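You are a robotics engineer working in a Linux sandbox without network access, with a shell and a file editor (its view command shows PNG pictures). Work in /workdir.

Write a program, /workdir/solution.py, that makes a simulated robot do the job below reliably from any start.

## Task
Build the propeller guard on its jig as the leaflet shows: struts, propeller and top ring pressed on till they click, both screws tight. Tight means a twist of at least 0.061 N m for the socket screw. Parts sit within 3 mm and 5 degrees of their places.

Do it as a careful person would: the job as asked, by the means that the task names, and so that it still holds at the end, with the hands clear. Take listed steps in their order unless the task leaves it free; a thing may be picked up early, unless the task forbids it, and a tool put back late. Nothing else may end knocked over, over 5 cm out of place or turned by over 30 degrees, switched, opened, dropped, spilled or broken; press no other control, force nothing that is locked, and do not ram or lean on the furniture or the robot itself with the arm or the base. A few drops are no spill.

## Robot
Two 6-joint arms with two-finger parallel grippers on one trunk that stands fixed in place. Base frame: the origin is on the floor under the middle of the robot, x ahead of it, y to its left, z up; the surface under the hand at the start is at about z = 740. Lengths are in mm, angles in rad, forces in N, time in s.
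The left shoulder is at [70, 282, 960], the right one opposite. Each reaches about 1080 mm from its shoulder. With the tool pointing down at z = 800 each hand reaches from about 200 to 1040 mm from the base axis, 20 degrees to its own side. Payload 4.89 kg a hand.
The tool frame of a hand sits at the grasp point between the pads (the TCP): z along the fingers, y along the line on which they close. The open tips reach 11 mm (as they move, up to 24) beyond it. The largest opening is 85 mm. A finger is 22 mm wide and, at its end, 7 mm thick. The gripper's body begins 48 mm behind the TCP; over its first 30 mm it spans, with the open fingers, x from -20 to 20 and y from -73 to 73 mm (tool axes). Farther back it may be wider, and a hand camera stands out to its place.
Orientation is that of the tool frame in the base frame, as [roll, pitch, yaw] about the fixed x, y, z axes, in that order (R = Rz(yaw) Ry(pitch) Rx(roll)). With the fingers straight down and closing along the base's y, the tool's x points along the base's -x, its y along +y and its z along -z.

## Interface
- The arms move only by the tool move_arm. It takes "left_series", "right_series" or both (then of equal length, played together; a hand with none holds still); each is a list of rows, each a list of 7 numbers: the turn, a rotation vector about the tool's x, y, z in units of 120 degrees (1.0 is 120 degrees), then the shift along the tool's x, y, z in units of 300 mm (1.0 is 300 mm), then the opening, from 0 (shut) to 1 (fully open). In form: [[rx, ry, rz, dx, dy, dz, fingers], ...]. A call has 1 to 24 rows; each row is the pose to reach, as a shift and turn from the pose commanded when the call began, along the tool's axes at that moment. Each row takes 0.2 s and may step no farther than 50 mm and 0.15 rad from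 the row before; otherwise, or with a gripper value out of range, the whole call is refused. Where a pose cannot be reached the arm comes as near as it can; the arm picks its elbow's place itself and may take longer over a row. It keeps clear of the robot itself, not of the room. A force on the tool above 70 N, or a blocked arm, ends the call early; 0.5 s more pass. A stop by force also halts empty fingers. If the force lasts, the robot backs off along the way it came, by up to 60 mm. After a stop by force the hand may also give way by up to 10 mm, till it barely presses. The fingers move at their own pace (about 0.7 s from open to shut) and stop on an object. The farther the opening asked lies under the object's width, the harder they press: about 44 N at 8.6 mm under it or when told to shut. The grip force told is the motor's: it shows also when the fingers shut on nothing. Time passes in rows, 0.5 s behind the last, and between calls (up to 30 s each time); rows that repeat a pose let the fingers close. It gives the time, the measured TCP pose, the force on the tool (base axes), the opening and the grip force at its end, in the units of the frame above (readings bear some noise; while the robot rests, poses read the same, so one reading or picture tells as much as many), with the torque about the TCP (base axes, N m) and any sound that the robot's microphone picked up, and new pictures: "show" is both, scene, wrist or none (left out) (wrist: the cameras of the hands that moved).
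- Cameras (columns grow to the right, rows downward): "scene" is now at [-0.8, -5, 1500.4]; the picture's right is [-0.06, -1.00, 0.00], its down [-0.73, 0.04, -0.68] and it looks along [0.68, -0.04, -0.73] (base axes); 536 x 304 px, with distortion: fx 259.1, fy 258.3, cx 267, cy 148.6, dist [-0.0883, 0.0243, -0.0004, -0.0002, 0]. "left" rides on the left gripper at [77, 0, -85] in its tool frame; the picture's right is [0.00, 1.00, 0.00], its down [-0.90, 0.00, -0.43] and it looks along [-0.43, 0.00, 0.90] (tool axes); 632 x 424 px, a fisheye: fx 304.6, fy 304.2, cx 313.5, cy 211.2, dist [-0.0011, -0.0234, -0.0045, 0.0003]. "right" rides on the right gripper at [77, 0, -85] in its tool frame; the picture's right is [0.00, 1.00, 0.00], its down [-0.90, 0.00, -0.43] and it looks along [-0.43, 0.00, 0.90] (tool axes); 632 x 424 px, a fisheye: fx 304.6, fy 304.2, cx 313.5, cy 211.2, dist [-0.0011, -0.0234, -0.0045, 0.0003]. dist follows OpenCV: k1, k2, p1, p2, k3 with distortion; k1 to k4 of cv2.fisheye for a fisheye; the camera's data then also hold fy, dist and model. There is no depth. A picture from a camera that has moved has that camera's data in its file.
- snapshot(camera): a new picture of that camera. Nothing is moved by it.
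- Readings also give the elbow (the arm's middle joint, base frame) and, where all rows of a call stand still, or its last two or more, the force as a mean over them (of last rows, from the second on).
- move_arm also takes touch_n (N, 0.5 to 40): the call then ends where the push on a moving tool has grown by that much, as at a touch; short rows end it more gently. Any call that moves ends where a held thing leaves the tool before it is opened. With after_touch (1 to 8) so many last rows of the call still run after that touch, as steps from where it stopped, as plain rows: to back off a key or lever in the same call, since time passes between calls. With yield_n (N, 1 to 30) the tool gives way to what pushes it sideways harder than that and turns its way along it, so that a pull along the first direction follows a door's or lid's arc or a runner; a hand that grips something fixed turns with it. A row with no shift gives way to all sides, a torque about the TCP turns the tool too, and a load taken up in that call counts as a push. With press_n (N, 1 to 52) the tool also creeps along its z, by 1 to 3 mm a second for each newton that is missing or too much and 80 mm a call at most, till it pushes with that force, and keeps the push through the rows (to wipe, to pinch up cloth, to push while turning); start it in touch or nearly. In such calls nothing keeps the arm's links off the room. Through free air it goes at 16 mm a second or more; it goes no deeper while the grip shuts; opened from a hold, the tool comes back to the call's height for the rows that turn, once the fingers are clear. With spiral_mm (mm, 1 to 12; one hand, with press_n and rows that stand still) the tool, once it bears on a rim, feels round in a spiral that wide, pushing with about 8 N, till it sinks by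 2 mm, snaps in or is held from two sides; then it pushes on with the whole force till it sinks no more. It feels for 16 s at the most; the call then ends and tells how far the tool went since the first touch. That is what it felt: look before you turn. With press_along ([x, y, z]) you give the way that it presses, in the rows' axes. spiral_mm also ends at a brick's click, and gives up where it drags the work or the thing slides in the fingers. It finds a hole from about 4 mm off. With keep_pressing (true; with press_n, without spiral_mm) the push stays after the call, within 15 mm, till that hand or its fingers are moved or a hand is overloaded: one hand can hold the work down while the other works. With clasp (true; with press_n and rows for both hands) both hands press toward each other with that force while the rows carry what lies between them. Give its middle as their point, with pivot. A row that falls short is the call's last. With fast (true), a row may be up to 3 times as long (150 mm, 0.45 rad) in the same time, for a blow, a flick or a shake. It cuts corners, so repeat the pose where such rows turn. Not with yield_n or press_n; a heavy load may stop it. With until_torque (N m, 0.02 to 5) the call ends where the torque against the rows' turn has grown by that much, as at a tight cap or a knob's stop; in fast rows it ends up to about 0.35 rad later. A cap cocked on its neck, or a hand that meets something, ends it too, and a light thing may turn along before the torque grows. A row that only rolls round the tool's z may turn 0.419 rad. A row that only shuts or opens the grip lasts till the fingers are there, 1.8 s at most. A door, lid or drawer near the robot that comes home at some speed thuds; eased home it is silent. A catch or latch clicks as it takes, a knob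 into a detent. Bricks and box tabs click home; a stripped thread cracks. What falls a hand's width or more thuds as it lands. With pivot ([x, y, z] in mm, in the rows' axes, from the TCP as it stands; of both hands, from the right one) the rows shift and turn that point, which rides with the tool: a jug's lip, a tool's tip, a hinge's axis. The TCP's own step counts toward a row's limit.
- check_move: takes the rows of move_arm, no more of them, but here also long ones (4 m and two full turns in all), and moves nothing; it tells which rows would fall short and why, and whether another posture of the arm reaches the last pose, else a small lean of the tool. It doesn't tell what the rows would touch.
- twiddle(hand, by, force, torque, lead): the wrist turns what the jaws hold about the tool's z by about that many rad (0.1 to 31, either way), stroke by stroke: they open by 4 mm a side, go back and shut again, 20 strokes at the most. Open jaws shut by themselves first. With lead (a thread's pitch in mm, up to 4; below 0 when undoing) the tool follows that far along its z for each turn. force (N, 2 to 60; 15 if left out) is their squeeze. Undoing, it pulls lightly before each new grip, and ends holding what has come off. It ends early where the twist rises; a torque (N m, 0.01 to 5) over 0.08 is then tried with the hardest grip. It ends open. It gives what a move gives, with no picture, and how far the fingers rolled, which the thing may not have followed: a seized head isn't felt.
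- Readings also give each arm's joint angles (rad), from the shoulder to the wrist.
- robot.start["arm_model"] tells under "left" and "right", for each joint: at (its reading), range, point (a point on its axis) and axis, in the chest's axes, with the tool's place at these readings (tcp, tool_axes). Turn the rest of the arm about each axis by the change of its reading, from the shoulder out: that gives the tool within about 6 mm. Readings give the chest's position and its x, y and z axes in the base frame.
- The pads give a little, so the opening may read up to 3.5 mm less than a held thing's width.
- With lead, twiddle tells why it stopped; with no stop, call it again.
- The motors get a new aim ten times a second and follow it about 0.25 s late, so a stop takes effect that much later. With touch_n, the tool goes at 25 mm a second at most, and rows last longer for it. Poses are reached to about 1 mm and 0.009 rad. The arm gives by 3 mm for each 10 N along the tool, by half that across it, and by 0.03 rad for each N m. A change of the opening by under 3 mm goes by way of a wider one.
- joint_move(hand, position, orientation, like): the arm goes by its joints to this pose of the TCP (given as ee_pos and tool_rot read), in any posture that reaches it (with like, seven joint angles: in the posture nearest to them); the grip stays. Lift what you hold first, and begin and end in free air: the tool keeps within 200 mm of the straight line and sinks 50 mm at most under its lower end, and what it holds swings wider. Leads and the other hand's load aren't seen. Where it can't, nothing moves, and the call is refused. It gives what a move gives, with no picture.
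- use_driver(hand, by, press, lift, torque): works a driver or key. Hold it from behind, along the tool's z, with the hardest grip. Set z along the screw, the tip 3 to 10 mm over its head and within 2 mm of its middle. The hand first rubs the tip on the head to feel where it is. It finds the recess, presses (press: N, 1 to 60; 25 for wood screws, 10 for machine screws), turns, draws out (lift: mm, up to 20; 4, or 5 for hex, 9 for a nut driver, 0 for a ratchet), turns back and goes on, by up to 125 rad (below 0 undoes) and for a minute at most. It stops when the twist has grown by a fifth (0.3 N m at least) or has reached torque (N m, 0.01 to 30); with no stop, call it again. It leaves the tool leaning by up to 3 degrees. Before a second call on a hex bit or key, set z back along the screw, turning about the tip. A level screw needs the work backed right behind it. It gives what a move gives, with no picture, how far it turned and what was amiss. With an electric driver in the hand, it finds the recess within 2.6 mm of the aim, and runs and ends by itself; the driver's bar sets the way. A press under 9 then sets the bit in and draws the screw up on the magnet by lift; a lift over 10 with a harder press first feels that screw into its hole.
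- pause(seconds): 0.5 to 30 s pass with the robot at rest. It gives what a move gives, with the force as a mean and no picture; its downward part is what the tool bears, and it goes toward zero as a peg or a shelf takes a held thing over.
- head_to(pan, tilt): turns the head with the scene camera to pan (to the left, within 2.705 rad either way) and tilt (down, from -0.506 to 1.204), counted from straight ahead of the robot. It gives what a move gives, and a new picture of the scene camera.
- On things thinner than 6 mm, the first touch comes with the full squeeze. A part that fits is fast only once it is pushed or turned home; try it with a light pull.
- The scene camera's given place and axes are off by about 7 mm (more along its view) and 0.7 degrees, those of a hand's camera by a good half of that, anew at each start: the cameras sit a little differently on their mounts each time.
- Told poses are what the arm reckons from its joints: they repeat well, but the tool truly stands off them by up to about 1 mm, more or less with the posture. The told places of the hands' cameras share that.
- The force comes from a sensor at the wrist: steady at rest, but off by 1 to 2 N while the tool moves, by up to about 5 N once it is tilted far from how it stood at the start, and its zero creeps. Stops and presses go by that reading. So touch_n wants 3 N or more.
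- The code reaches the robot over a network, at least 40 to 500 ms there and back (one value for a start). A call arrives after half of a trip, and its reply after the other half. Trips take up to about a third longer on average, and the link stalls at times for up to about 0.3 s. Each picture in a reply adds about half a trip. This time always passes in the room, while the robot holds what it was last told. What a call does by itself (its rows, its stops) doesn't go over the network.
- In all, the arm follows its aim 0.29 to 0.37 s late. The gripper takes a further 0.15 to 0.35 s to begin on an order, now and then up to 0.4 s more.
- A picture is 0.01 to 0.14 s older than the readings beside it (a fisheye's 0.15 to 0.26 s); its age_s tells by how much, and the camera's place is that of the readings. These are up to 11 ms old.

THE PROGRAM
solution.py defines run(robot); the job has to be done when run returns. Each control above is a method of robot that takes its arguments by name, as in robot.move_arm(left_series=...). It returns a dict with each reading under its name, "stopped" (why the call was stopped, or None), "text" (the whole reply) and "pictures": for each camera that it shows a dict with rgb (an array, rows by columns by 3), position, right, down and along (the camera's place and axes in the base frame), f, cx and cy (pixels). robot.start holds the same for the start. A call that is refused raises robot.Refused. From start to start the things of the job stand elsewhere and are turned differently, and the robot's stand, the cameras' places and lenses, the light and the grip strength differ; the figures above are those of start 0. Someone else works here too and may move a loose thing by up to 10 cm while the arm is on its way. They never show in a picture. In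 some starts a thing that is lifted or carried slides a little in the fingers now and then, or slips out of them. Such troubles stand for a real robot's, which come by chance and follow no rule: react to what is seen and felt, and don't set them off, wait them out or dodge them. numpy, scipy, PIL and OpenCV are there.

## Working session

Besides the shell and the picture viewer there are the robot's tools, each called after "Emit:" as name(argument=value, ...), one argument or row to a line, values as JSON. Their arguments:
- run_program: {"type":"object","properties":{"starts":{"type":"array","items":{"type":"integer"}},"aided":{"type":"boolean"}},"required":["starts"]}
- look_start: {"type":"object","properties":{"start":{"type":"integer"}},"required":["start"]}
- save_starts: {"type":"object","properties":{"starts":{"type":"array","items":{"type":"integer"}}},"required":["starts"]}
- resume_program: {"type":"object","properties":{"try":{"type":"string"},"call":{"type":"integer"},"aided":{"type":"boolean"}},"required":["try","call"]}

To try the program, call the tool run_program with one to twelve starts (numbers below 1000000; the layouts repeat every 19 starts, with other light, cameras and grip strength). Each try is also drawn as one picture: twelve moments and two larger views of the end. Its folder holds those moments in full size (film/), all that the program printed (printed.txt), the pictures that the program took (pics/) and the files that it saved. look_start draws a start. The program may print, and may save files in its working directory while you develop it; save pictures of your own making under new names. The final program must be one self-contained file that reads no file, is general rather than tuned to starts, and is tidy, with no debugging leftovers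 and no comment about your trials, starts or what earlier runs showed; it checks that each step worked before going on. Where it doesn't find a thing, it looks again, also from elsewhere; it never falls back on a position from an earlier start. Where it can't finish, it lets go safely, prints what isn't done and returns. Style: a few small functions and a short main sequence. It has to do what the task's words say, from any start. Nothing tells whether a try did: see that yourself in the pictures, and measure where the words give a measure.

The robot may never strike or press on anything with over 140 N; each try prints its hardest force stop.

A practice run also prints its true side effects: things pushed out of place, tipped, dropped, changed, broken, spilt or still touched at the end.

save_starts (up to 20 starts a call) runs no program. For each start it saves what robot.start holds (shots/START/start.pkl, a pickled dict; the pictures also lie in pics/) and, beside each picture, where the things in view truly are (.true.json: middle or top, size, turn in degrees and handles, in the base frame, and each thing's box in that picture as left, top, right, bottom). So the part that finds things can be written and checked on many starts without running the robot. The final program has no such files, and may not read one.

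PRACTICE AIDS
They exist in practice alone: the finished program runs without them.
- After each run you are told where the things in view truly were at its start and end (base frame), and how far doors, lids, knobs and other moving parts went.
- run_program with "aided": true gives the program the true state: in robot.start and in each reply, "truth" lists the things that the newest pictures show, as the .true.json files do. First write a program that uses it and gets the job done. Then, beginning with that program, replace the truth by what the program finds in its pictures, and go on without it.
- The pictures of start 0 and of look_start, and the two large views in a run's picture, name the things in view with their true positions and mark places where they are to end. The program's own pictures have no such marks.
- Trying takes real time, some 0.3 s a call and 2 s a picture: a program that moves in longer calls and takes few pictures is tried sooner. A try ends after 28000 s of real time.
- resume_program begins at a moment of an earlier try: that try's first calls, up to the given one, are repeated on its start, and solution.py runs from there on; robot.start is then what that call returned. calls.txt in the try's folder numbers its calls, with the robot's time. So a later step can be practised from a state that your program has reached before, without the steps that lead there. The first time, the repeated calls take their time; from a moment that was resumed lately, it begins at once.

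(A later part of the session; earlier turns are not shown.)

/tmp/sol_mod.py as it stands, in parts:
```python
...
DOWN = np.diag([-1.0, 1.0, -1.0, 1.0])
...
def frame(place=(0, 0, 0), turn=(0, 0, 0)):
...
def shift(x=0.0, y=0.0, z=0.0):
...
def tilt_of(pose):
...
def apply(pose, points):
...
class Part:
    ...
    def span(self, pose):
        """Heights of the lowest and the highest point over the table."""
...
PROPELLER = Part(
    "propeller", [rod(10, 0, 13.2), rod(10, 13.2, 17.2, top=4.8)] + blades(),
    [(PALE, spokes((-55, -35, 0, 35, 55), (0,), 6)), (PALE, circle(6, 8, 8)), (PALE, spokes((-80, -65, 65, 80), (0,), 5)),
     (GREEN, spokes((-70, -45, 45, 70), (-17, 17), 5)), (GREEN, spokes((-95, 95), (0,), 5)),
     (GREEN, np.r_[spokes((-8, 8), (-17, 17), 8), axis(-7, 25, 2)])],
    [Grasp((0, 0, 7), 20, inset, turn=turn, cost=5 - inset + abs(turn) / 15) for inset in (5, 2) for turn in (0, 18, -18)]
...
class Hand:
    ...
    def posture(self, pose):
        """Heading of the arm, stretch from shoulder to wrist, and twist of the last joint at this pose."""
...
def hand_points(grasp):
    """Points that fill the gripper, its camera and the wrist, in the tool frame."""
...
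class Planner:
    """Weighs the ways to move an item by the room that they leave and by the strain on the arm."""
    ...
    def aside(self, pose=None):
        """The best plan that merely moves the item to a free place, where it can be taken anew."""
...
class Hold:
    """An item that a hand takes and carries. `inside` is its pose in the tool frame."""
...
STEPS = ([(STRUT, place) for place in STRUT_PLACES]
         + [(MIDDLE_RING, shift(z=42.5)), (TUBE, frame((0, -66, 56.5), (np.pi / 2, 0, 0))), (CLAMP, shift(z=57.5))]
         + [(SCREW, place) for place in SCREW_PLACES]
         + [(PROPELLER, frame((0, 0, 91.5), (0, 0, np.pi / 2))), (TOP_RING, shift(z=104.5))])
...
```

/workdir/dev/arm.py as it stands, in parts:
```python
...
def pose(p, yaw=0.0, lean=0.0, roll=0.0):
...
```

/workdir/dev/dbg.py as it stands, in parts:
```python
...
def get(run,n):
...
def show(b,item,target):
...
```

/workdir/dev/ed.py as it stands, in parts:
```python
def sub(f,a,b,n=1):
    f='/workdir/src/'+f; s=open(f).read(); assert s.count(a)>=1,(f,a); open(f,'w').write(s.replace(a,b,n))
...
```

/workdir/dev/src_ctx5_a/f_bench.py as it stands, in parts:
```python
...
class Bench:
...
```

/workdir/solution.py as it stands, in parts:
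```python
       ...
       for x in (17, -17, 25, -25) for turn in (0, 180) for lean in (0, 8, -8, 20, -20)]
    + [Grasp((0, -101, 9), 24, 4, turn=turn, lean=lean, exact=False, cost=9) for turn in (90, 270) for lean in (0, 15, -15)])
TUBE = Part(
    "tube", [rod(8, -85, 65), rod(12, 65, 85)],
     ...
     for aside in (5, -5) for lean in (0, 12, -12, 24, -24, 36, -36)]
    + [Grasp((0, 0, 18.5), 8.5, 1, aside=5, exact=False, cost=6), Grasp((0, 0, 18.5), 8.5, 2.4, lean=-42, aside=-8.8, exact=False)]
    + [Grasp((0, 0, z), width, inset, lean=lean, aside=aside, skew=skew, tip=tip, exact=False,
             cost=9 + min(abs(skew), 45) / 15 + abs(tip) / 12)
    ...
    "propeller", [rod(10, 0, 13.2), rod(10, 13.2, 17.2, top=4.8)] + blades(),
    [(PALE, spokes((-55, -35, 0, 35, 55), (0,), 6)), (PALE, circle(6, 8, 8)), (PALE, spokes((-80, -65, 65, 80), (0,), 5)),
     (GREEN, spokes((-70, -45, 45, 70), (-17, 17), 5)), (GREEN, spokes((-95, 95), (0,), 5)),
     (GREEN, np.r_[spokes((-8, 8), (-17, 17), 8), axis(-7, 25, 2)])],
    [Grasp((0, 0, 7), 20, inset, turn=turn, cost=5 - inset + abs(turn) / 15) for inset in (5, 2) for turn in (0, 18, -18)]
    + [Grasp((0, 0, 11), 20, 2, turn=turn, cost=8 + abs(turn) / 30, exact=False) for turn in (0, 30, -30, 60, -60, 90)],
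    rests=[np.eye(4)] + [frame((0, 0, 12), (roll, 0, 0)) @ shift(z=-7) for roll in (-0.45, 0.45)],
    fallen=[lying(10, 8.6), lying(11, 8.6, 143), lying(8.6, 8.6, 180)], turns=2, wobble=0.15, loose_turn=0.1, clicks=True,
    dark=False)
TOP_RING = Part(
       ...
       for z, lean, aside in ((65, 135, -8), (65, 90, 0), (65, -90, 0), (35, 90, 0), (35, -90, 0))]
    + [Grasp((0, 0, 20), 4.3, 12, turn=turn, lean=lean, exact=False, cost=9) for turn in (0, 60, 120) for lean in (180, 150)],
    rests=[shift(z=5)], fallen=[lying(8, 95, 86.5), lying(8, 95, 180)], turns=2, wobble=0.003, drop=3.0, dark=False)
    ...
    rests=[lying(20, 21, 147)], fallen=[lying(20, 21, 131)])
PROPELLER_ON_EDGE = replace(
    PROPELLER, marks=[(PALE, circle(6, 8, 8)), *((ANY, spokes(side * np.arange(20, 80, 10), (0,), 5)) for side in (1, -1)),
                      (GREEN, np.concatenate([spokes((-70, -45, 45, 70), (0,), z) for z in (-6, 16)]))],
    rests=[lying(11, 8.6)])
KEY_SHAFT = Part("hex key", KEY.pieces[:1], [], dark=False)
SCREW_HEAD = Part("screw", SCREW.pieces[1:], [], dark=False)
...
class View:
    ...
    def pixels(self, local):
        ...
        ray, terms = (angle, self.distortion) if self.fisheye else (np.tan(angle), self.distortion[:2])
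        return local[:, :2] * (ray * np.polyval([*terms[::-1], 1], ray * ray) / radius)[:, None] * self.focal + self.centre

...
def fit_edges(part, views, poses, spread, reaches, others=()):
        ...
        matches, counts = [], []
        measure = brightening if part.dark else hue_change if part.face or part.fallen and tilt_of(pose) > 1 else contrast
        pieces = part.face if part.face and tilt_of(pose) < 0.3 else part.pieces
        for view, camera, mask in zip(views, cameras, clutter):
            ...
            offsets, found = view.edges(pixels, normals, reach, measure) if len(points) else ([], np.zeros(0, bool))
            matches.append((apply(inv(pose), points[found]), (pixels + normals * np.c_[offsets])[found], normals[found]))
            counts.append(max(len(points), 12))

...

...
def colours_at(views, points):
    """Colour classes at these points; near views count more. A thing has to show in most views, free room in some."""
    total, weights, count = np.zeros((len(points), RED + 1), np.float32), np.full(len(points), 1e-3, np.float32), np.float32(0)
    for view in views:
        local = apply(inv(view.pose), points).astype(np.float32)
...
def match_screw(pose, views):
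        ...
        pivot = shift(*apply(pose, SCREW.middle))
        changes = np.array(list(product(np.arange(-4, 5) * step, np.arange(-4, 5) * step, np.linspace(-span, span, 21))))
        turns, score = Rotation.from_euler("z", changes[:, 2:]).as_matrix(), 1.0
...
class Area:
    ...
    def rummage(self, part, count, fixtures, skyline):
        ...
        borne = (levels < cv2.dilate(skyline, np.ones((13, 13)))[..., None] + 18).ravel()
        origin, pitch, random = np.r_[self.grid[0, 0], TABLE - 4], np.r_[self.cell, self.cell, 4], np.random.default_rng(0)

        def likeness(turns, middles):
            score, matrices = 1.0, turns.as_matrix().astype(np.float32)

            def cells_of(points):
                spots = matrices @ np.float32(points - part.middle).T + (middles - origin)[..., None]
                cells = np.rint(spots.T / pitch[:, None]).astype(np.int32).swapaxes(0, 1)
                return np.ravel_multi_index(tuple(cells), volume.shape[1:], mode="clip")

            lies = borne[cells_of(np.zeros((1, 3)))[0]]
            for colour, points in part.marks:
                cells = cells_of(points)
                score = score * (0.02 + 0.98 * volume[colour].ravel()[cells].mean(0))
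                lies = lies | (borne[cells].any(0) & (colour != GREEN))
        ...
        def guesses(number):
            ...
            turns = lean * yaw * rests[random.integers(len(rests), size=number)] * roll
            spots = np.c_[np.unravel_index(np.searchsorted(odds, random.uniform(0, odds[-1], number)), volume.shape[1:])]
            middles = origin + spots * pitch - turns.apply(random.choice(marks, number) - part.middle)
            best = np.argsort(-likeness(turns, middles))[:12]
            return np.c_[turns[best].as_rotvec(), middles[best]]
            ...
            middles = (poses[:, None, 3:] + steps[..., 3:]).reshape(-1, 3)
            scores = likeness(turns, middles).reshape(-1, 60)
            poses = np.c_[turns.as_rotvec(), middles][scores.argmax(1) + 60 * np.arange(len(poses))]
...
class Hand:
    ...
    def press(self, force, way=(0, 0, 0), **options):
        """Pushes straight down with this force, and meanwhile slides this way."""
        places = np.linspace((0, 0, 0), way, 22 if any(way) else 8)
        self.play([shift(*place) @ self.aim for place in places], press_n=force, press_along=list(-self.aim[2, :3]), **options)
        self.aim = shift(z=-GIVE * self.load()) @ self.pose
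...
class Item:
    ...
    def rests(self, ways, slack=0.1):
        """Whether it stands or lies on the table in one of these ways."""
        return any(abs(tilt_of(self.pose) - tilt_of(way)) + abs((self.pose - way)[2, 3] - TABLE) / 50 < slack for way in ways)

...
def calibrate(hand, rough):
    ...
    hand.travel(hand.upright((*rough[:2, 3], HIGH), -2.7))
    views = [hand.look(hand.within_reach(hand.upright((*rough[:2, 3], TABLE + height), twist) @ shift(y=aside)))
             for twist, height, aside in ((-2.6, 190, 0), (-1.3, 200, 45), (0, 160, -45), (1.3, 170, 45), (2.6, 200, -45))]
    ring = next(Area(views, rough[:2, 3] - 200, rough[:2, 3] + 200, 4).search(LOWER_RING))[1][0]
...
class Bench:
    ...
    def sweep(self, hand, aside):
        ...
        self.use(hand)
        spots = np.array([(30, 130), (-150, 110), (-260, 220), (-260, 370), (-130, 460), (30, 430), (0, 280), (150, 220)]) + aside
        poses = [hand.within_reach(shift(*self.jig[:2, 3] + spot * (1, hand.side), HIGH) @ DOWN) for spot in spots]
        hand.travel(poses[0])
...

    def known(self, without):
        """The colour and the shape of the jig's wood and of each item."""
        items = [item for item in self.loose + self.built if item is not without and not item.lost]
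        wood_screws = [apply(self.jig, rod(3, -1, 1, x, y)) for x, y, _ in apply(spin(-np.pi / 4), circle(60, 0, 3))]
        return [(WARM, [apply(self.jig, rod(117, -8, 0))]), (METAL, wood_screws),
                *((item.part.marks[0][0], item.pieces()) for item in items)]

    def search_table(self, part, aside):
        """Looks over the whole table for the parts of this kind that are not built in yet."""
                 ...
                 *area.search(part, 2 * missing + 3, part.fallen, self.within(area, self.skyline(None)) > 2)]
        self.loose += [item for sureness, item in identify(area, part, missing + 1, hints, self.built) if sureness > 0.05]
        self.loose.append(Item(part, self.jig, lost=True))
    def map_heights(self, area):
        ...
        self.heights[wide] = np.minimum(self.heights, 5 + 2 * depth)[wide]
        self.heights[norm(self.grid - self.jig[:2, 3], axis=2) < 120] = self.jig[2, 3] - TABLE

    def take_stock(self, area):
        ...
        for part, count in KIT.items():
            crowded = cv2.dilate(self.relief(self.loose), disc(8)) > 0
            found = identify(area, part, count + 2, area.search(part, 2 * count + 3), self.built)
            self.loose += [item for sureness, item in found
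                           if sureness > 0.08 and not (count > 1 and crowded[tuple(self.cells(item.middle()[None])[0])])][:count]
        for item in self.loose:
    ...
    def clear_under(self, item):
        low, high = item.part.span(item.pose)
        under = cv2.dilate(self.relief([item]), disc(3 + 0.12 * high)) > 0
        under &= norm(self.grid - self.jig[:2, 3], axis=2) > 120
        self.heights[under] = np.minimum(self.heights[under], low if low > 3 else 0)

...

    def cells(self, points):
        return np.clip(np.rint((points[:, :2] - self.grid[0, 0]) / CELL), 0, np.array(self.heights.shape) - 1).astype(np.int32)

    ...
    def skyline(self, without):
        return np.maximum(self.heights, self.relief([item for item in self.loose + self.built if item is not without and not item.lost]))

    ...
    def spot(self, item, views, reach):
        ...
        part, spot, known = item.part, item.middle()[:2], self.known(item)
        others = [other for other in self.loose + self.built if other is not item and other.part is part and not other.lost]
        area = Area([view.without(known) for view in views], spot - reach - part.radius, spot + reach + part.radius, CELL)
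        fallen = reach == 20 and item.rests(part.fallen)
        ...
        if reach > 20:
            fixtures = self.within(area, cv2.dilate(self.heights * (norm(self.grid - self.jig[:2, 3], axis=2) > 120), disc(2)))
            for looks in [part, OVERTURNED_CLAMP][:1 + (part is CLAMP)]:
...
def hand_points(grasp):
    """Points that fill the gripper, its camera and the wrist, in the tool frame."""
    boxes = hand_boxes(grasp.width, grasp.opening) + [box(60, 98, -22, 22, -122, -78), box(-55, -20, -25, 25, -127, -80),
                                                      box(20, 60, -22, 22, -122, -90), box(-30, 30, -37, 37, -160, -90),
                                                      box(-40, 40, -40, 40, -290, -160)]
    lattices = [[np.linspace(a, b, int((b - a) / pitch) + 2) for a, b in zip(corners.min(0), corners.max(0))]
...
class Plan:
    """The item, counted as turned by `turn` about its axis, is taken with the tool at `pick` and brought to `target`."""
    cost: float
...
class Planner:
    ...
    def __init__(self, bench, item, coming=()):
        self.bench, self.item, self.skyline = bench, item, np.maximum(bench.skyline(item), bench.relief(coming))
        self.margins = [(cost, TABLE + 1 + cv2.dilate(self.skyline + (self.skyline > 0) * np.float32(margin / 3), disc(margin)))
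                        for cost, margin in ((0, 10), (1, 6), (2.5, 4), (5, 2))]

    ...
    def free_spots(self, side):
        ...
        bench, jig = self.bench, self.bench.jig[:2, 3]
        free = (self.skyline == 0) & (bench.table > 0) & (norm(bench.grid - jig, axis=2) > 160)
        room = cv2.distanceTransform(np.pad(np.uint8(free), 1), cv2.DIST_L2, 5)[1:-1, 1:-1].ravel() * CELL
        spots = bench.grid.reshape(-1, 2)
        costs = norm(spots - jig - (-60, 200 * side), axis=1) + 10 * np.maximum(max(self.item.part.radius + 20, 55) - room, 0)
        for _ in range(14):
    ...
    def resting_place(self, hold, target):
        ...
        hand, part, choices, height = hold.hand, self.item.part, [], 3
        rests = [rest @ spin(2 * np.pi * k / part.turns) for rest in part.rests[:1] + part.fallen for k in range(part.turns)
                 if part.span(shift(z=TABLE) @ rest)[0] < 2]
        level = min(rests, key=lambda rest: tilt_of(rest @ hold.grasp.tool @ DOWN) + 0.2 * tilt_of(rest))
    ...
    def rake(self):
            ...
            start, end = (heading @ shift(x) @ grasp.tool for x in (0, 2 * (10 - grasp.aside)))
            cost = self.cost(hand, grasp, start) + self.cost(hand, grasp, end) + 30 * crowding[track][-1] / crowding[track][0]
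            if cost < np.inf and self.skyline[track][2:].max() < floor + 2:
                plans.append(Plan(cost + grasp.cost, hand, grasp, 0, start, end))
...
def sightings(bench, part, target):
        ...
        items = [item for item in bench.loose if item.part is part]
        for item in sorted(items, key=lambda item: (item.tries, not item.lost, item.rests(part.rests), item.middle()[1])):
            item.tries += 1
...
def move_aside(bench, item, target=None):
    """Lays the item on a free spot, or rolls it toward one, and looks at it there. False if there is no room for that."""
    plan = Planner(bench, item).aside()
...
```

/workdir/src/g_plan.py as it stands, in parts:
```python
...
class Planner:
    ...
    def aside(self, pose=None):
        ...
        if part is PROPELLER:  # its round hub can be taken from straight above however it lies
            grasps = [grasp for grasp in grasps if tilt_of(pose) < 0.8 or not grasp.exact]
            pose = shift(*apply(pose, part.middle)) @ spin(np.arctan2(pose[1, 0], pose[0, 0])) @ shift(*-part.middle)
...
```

```bash
cd /workdir/dev; python build.py; cat > /tmp/x.py <<'E'
from dbg import *
b,item=get('048_start100',6); T=b.jig@STEPS[-2][1]
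p=Planner(b,item).aside(); print(p.grasp.turn, p.grasp.inset); h=Hold(b,item,p); P_=Planner(b,item)
for sign in (1,-1):
    level=DOWN@h.inside@frame(turn=(1.3*sign,0,0)); part=PROPELLER
    level = shift(*-apply(level, part.middle)[:2], -part.span(level)[0]) @ level
    tool=shift(700,-500,55)@level@inv(h.inside); pts=apply(tool,hand_points(p.grasp)); k=pts[:,2].argmin()
    print(np.degrees(tilt_of(level)),np.degrees(tilt_of(tool@DOWN)),tool[:3,3],pts[k],hand_points(p.grasp)[k],p.hand.posture(tool))
E
python - < /tmp/x.py
```

```text
90 2
15.657228581128859 74.16045643321759 [ 676.58 -501.54  814.83] [ 573.66 -492.7   740.66] [ 98.  22. -78.] (np.float64(-0.5916466681521861), np.float64(380.8688870817768), np.float64(-0.2729873240528685))
163.1221833438819 74.16045643321759 [ 723.42 -501.54  811.28] [ 817.01 -486.27  778.75] [-55.  25. -80.] (np.float64(-0.25689447237520874), np.float64(863.2669582802877), np.float64(0.01260010731698934))
```

```bash
cd /workdir/dev; cat > /tmp/x.py <<'E'
from ed import *
sub(G,"if tilt_of(pose) < 0.8 or not grasp.exact]","if tilt_of(pose) < 0.8 or not grasp.exact and abs(grasp.turn) < 45]")
E
python - < /tmp/x.py; python build.py; cat > /tmp/x.py <<'E'
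from dbg import *
b,item=get('047_start100',8); T=b.jig@STEPS[-2][1]; print(np.degrees(tilt_of(item.pose)))
show(b,item,T)
E
python - < /tmp/x.py
```

```text
179.58008587918846
propeller [ 638. -514.  748.] aside (np.float64(9.0), 'right', (0, 0, 11), 0.0, 0.0, 0.0)
   place [ 743. -440.  806.] 105.0 None t 0.2
```

```bash
cd /workdir/dev; cat > /tmp/x.py <<'E'
from ed import *
sub(B,'''    + [Grasp((0, -101, 9), 24, 4, turn=turn, lean=lean, exact=False, cost=9) for turn in (90, 270) for lean in (0, 15, -15)])''','''    + [Grasp((0, -101, 9), 24, 4, turn=turn, lean=lean, exact=False, cost=9)
       for turn in (90, 270) for lean in (0, 15, -15)])''')
sub(B,'''exact=False, cost=6), Grasp((0, 0, 18.5), 8.5, 2.4''','''exact=False, cost=6),
       Grasp((0, 0, 18.5), 8.5, 2.4''')
sub(B,'''(PALE, circle(6, 8, 8)), (PALE, spokes((-80, -65, 65, 80), (0,), 5)),
     (GREEN, spokes((-70, -45, 45, 70), (-17, 17), 5)), (GREEN, spokes((-95, 95), (0,), 5)),
     (GREEN, np.r_''','''(PALE, circle(6, 8, 8)),
     (PALE, spokes((-80, -65, 65, 80), (0,), 5)), (GREEN, spokes((-70, -45, 45, 70), (-17, 17), 5)),
     (GREEN, spokes((-95, 95), (0,), 5)), (GREEN, np.r_''')
sub(B,'''cost=5 - inset + abs(turn) / 15) for inset''','''cost=5 - inset + abs(turn) / 15)
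     for inset''')
sub(B,'''lying(8.6, 8.6, 180)], turns=2, wobble=0.15, loose_turn=0.1, clicks=True,
    dark=False)''','''lying(8.6, 8.6, 180)],
    turns=2, wobble=0.15, loose_turn=0.1, clicks=True, dark=False)''')
sub(B,'''exact=False, cost=9) for turn in (0, 60, 120) for''','''exact=False, cost=9)
       for turn in (0, 60, 120) for''')
between(B,'PROPELLER_ON_EDGE =','KEY_SHAFT','''PROPELLER_ON_EDGE = replace(
    PROPELLER, rests=[lying(11, 8.6)],
    marks=[(PALE, circle(6, 8, 8)), *((ANY, spokes(side * np.arange(20, 80, 10), (0,), 5)) for side in (1, -1)),
           (GREEN, np.concatenate([spokes((-70, -45, 45, 70), (0,), z) for z in (-6, 16)]))])
''')
sub(C,'''        return local[:, :2] * (ray * np.polyval([*terms[::-1], 1], ray * ray) / radius)[:, None] * self.focal + self.centre''','''        scale = ray * np.polyval([*terms[::-1], 1], ray * ray) / radius
        return local[:, :2] * scale[:, None] * self.focal + self.centre''')
sub(C,'''        measure = brightening if part.dark else hue_change if part.face or part.fallen and tilt_of(pose) > 1 else contrast
''','''        in_shadow = part.face or part.fallen and tilt_of(pose) > 1
        measure = brightening if part.dark else hue_change if in_shadow else contrast
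''')
sub(C,'''            matches.append((apply(inv(pose), points[found]), (pixels + normals * np.c_[offsets])[found], normals[found]))''','''            pixels = pixels + normals * np.c_[offsets]
            matches.append((apply(inv(pose), points[found]), pixels[found], normals[found]))''')
sub(C,'''    total, weights, count = np.zeros((len(points), RED + 1), np.float32), np.full(len(points), 1e-3, np.float32), np.float32(0)
''','''    total = np.zeros((len(points), RED + 1), np.float32)
    weights, count = np.full(len(points), 1e-3, np.float32), np.float32(0)
''')
sub(C,'''        changes = np.array(list(product(np.arange(-4, 5) * step, np.arange(-4, 5) * step, np.linspace(-span, span, 21))))''','''        steps = np.arange(-4, 5) * step
        changes = np.array(list(product(steps, steps, np.linspace(-span, span, 21))))''')
sub(C,'''        origin, pitch, random = np.r_[self.grid[0, 0], TABLE - 4], np.r_[self.cell, self.cell, 4], np.random.default_rng(0)''','''        origin, pitch = np.r_[self.grid[0, 0], TABLE - 4], np.r_[self.cell, self.cell, 4]
        random = np.random.default_rng(0)''')
sub(C,'''            spots = np.c_[np.unravel_index(np.searchsorted(odds, random.uniform(0, odds[-1], number)), volume.shape[1:])]''','''            cells = np.searchsorted(odds, random.uniform(0, odds[-1], number))
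            spots = np.c_[np.unravel_index(cells, volume.shape[1:])]''')
sub(E,'''        places = np.linspace((0, 0, 0), way, 22 if any(way) else 8)
        self.play([shift(*place) @ self.aim for place in places], press_n''','''        poses = [shift(*place) @ self.aim for place in np.linspace((0, 0, 0), way, 22 if any(way) else 8)]
        self.play(poses, press_n''')
sub(F,'''        return any(abs(tilt_of(self.pose) - tilt_of(way)) + abs((self.pose - way)[2, 3] - TABLE) / 50 < slack for way in ways)''','''        tilt, height = tilt_of(self.pose), self.pose[2, 3] - TABLE
        return any(abs(tilt - tilt_of(way)) + abs(height - way[2, 3]) / 50 < slack for way in ways)''')
sub(F,'''    views = [hand.look(hand.within_reach(hand.upright((*rough[:2, 3], TABLE + height), twist) @ shift(y=aside)))
             for twist, height, aside in ((-2.6, 190, 0), (-1.3, 200, 45), (0, 160, -45), (1.3, 170, 45), (2.6, 200, -45))]''','''    stands = ((-2.6, 190, 0), (-1.3, 200, 45), (0, 160, -45), (1.3, 170, 45), (2.6, 200, -45))
    views = [hand.look(hand.within_reach(hand.upright((*rough[:2, 3], TABLE + height), twist) @ shift(y=aside)))
             for twist, height, aside in stands]''')
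sub(F,'''        spots = np.array([(30, 130), (-150, 110), (-260, 220), (-260, 370), (-130, 460), (30, 430), (0, 280), (150, 220)]) + aside
        poses = [hand.within_reach(shift(*self.jig[:2, 3] + spot * (1, hand.side), HIGH) @ DOWN) for spot in spots]''','''        spots = ((30, 130), (-150, 110), (-260, 220), (-260, 370), (-130, 460), (30, 430), (0, 280), (150, 220))
        places = self.jig[:2, 3] + np.add(spots, aside) * (1, hand.side)
        poses = [hand.within_reach(shift(*place, HIGH) @ DOWN) for place in places]''')
sub(F,'''        self.loose += [item for sureness, item in identify(area, part, missing + 1, hints, self.built) if sureness > 0.05]''','''        found = identify(area, part, missing + 1, hints, self.built)
        self.loose += [item for sureness, item in found if sureness > 0.05]''')
sub(F,'''            crowded = cv2.dilate(self.relief(self.loose), disc(8)) > 0
''','''            taken = (cv2.dilate(self.relief(self.loose), disc(8)) > 0) & (count > 1)
''')
sub(F,'''not (count > 1 and crowded[tuple(self.cells(item.middle()[None])[0])])][:count]''','''not taken[tuple(self.cells(item.middle()[None])[0])]][:count]''')
sub(F,'''        return np.clip(np.rint((points[:, :2] - self.grid[0, 0]) / CELL), 0, np.array(self.heights.shape) - 1).astype(np.int32)''','''        cells = np.rint((points[:, :2] - self.grid[0, 0]) / CELL)
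        return np.clip(cells, 0, np.array(self.heights.shape) - 1).astype(np.int32)''')
sub(F,'''        return np.maximum(self.heights, self.relief([item for item in self.loose + self.built if item is not without and not item.lost]))''','''        return np.maximum(self.heights, self.relief(self.items(without)))''')
sub(F,'''        items = [item for item in self.loose + self.built if item is not without and not item.lost]
''','')
sub(F,'''for item in items)]

    def search_table''','''for item in self.items(without))]

    def search_table''')
sub(F,'''    def known(self, without):''','''    def items(self, without):
        return [item for item in self.loose + self.built if item is not without and not item.lost]

    def known(self, without):''')
sub(F,'''        others = [other for other in self.loose + self.built if other is not item and other.part is part and not other.lost]
        area = Area([view.without(known) for view in views], spot - reach - part.radius, spot + reach + part.radius, CELL)''','''        others, half = [other for other in self.items(item) if other.part is part], reach + part.radius
        area = Area([view.without(known) for view in views], spot - half, spot + half, CELL)''')
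sub(F,'''            fixtures = self.within(area, cv2.dilate(self.heights * (norm(self.grid - self.jig[:2, 3], axis=2) > 120), disc(2)))''','''            fixtures = self.within(area, cv2.dilate(self.heights * (self.radii() > 120), disc(2)))''')
sub(F,"self.heights[norm(self.grid - self.jig[:2, 3], axis=2) < 120]","self.heights[self.radii() < 120]")
sub(F,'''        under = cv2.dilate(self.relief([item]), disc(3 + 0.12 * high)) > 0
        under &= norm(self.grid - self.jig[:2, 3], axis=2) > 120
''','''        under = (cv2.dilate(self.relief([item]), disc(3 + 0.12 * high)) > 0) & (self.radii() > 120)
''')
sub(F,'''    def cells(self, points):''','''    def radii(self):
        """How far each cell lies from the middle of the jig."""
        return norm(self.grid - self.jig[:2, 3], axis=2)

    def cells(self, points):''')
sub(G,'''    boxes = hand_boxes(grasp.width, grasp.opening) + [box(60, 98, -22, 22, -122, -78), box(-55, -20, -25, 25, -127, -80),
                                                      box(20, 60, -22, 22, -122, -90), box(-30, 30, -37, 37, -160, -90),
                                                      box(-40, 40, -40, 40, -290, -160)]''','''    boxes = hand_boxes(grasp.width, grasp.opening) + [
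        box(60, 98, -22, 22, -122, -78), box(-55, -20, -25, 25, -127, -80), box(20, 60, -22, 22, -122, -90),
        box(-30, 30, -37, 37, -160, -90), box(-40, 40, -40, 40, -290, -160)]''')
sub(G,'"""The item, counted as turned by `turn` about its axis, is taken with the tool at `pick` and brought to `target`."""','"""The item, counted as turned by `turn` about its axis, is taken with the tool at `pick` and goes to `target`."""')
sub(G,'''        self.margins = [(cost, TABLE + 1 + cv2.dilate(self.skyline + (self.skyline > 0) * np.float32(margin / 3), disc(margin)))
''','''        solid = np.float32(self.skyline > 0)
        self.margins = [(cost, TABLE + 1 + cv2.dilate(self.skyline + solid * margin / 3, disc(margin)))
''')
sub(G,'''        free = (self.skyline == 0) & (bench.table > 0) & (norm(bench.grid - jig, axis=2) > 160)''','''        free = (self.skyline == 0) & (bench.table > 0) & (bench.radii() > 160)''')
sub(G,'''        spots = bench.grid.reshape(-1, 2)
        costs = norm(spots - jig - (-60, 200 * side), axis=1) + 10 * np.maximum(max(self.item.part.radius + 20, 55) - room, 0)''','''        spots, wanted = bench.grid.reshape(-1, 2), max(self.item.part.radius + 20, 55)
        costs = norm(spots - jig - (-60, 200 * side), axis=1) + 10 * np.maximum(wanted - room, 0)''')
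sub(G,'''for rest in part.rests[:1] + part.fallen for k in range(part.turns)
                 if part.span''','''for rest in part.rests[:1] + part.fallen
                 for k in range(part.turns) if part.span''')
sub(G,'''            cost = self.cost(hand, grasp, start) + self.cost(hand, grasp, end) + 30 * crowding[track][-1] / crowding[track][0]''','''            cost = self.cost(hand, grasp, start) + self.cost(hand, grasp, end)
            cost += 30 * crowding[track][-1] / crowding[track][0]''')
sub(H,'''        for item in sorted(items, key=lambda item: (item.tries, not item.lost, item.rests(part.rests), item.middle()[1])):''','''        items.sort(key=lambda item: (item.tries, not item.lost, item.rests(part.rests), item.middle()[1]))
        for item in items:''')
sub(H,'"""Lays the item on a free spot, or rolls it toward one, and looks at it there. False if there is no room for that."""','"""Lays the item on a free spot, or rolls it toward one, and looks at it there. False if there is no room."""')
sub(C,'''        def likeness(turns, middles):''','''        def rate(turns, middles):''')
sub(C,'np.argsort(-likeness(turns, middles))','np.argsort(-rate(turns, middles))')
sub(C,'scores = likeness(turns, middles)','scores = rate(turns, middles)')
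sub(C,'''            score, matrices = 1.0, turns.as_matrix().astype(np.float32)

            def cells_of(points):
                spots = matrices @ np.float32(points - part.middle).T + (middles - origin)[..., None]
                cells = np.rint(spots.T / pitch[:, None]).astype(np.int32).swapaxes(0, 1)
                return np.ravel_multi_index(tuple(cells), volume.shape[1:], mode="clip")

            lies = borne[cells_of(np.zeros((1, 3)))[0]]
            for colour, points in part.marks:
                cells = cells_of(points)
''','''            score, matrices = 1.0, turns.as_matrix().astype(np.float32)
            lies = borne[cells_of(np.zeros((1, 3)), matrices, middles)[0]]
            for colour, points in part.marks:
                cells = cells_of(points, matrices, middles)
''')
sub(C,'''        def rate(turns, middles):''','''        def cells_of(points, matrices, middles):
            spots = matrices @ np.float32(points - part.middle).T + (middles - origin)[..., None]
            cells = np.rint(spots.T / pitch[:, None]).astype(np.int32).swapaxes(0, 1)
            return np.ravel_multi_index(tuple(cells), volume.shape[1:], mode="clip")

        def rate(turns, middles):''')
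E
python - < /tmp/x.py; python build.py final; awk 'length>120' ../solution.py; grep -n "dbg\|note(\|log_\|LOG" ../solution.py | head; cat > /tmp/x.py <<'E'
import ast,re,builtins
s=open('/workdir/solution.py').read(); t=ast.parse(s)
names=set()
for n in ast.walk(t):
    if isinstance(n,(ast.FunctionDef,ast.ClassDef)): names.add(n.name)
    elif isinstance(n,ast.Name) and isinstance(n.ctx,ast.Store): names.add(n.id)
    elif isinstance(n,ast.Attribute) and isinstance(n.ctx,ast.Store): names.add(n.attr)
    elif isinstance(n,ast.arg): names.add(n.arg)
    elif isinstance(n,ast.alias): names.add((n.asname or n.name))
print('once:',[n for n in names if len(re.findall(r'\b'+n+r'\b',s))==1])
print('undefined:',{n.id for n in ast.walk(t) if isinstance(n,ast.Name) and n.id not in names and not hasattr(builtins,n.id)})
for f in ast.walk(t):
    if isinstance(f,ast.FunctionDef):
        st={n.id for n in ast.walk(f) if isinstance(n,ast.Name) and isinstance(n.ctx,ast.Store)}|{a.arg for a in f.args.args}
        ld={n.id for n in ast.walk(f) if isinstance(n,ast.Name) and isinstance(n.ctx,ast.Load)}
        if st-ld-{'_','self'}: print(f.name,st-ld-{'_','self'})
E
python - < /tmp/x.py; cat t21.py | head -30
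```

```text
once: ['run']
undefined: {'trouble', 'reason'}
"""how often a fallen part can be grasped: python t21.py part state..."""
from data import *
import sol_mod as S, os, pickle
os.chdir('/tmp'); S.note=lambda *a:None
P={p.name:p for p in [*KIT,LOWER_RING]}
def state(path):
    d=pickle.load(open('/workdir/runs/'+path,'rb')); b=Bench.__new__(Bench); b.hands=[]
    for n in ('left','right'):
        h=Hand.__new__(Hand); h.name=n; h.side=1 if n=='left' else -1; h.shoulder=np.array([60.,420*h.side,960]); h.parked=False; b.hands.append(h)
    b.jig,b.holder,b.heights,b.table,b.grid=d['jig'],d['holder'],d['heights'],d['table'],d['grid'].astype(float)
    b.loose=[Item(P[n],p,l,t) for n,p,l,t in d['loose']]; b.built=[Item(P[n],p,l,t) for n,p,l,t in d['built']]; return b
if __name__=='__main__':
  part=P[sys.argv[1]]; ims=[]
  for path in sys.argv[2:]:
    b=state(path); rng=np.random.default_rng(0); own=[i for i in b.loose if i.part is part]; b.loose.remove(own[0]); item=Item(part,own[0].pose)
    pl=Planner(b,item); low=b.heights.copy()
    for i in b.loose+b.built:
        for pc in i.pieces():
            if pc[:,2].min()<TABLE+14: cv2.fillConvexPoly(low,cv2.convexHull(b.cells(pc)[:,::-1].copy()),99)
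    im=cv2.cvtColor(np.uint8(np.clip(pl.skyline*1.5+40*(pl.skyline>0),0,255)),cv2.COLOR_GRAY2RGB); n=ok=0; t=time.time()
    while n<int(os.environ.get('N',100)):
        o=own[rng.integers(len(own))].middle()[:2]; xy=o+(b.jig[:2,3]-o)*rng.uniform(0,1)**1.5+rng.normal(0,45,2)
        pose=shift(*xy,TABLE)@spin(rng.uniform(0,6.3))@part.fallen[0]
        ax=apply(pose,axis(0,part.corners[:,2].max(),12)); h=low[tuple(b.cells(ax).T)]
        if h.max()>9 or 0<h.min()<8 or (h.min()==0 and h.max()>0): continue
        if h.min()>8: pose=shift(z=8)@pose
        item.pose=pose; p=pl.aside(pose); r=p or pl.rake(); n+=1; ok+=r is not None; c=b.cells(ax)[:,::-1]
        cv2.line(im,tuple(map(int,c[0])),tuple(map(int,c[-1])),(0,255,0) if p else (0,160,255) if r else (255,0,0)); cv2.circle(im,tuple(map(int,c[-1])),1,(255,255,0))
    print(path,ok/n,'t',(time.time()-t)/n); ims.append(cv2.resize(im[::-1,::-1][:,60:-60],None,fx=1.4,fy=1.4,interpolation=cv2.INTER_NEAREST))
  tile(ims,cols=2)
```

```bash
cd /workdir; wc -l solution.py; ls dev runs | head -120
```

```text
starts in ONE run_program call run in PARALLEL (~26-30 min wall each); ~430MB peak per program; /tmp/mon.log = memory monitor
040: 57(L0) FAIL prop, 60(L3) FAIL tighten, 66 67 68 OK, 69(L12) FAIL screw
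1658 solution.py
dev:
arm.py
base.py
build.py
cal0.py
cal1.py
cal2.py
data.py
dbg.py
ed.py
fallback_032.py
fallback_041.py
geo0.py
geo1.py
geo2.py
geo3.py
geo4.py
harness.py
harness2.py
logs.py
mont.py
mount0.pkl
off.py
pics.py
scr.py
show.py
src_ctx5_a
src_ctx6_a
src_ctx6_b
src_ctx7_a
src_ctx8_a
src_ctx9_a
states.py
t1.py
t10.py
t11.py
t12.py
t13.py
t14.py
t15.py
t16.py
t17.py
t18.py
t19.py
t2.py
t20.py
t21.py
t3.py
t4.py
t5.py
t6.py
t7.py
t8.py
t9.py
vis.py

runs:
002_start0
003_start0
004_start0
005_start0
006_start0
007_start0
008_start0
009_start0
010_start0
011_start0
012_start0
013_start0
014_start0
015_start0
016_start0
018_start16
019_start0
019_start1
019_start11
019_start12
019_start15
019_start17
019_start18
019_start2
019_start3
019_start5
019_start7
019_start8
020_start20
021_start19
021_start21
021_start24
021_start27
021_start31
021_start34
021_start36
022_start20
023_start20
024_start21
025_start21
025_start22
025_start23
026_start21
026_start22
026_start23
027_start21
027_start22
028_start21
028_start23
029_start24
029_start25
029_start38
030_start21
031_start26
032_start1008
032_start1015
033_start46
033_start55
034_start46
035_start46
036_start46
037_start46
038_start46
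```

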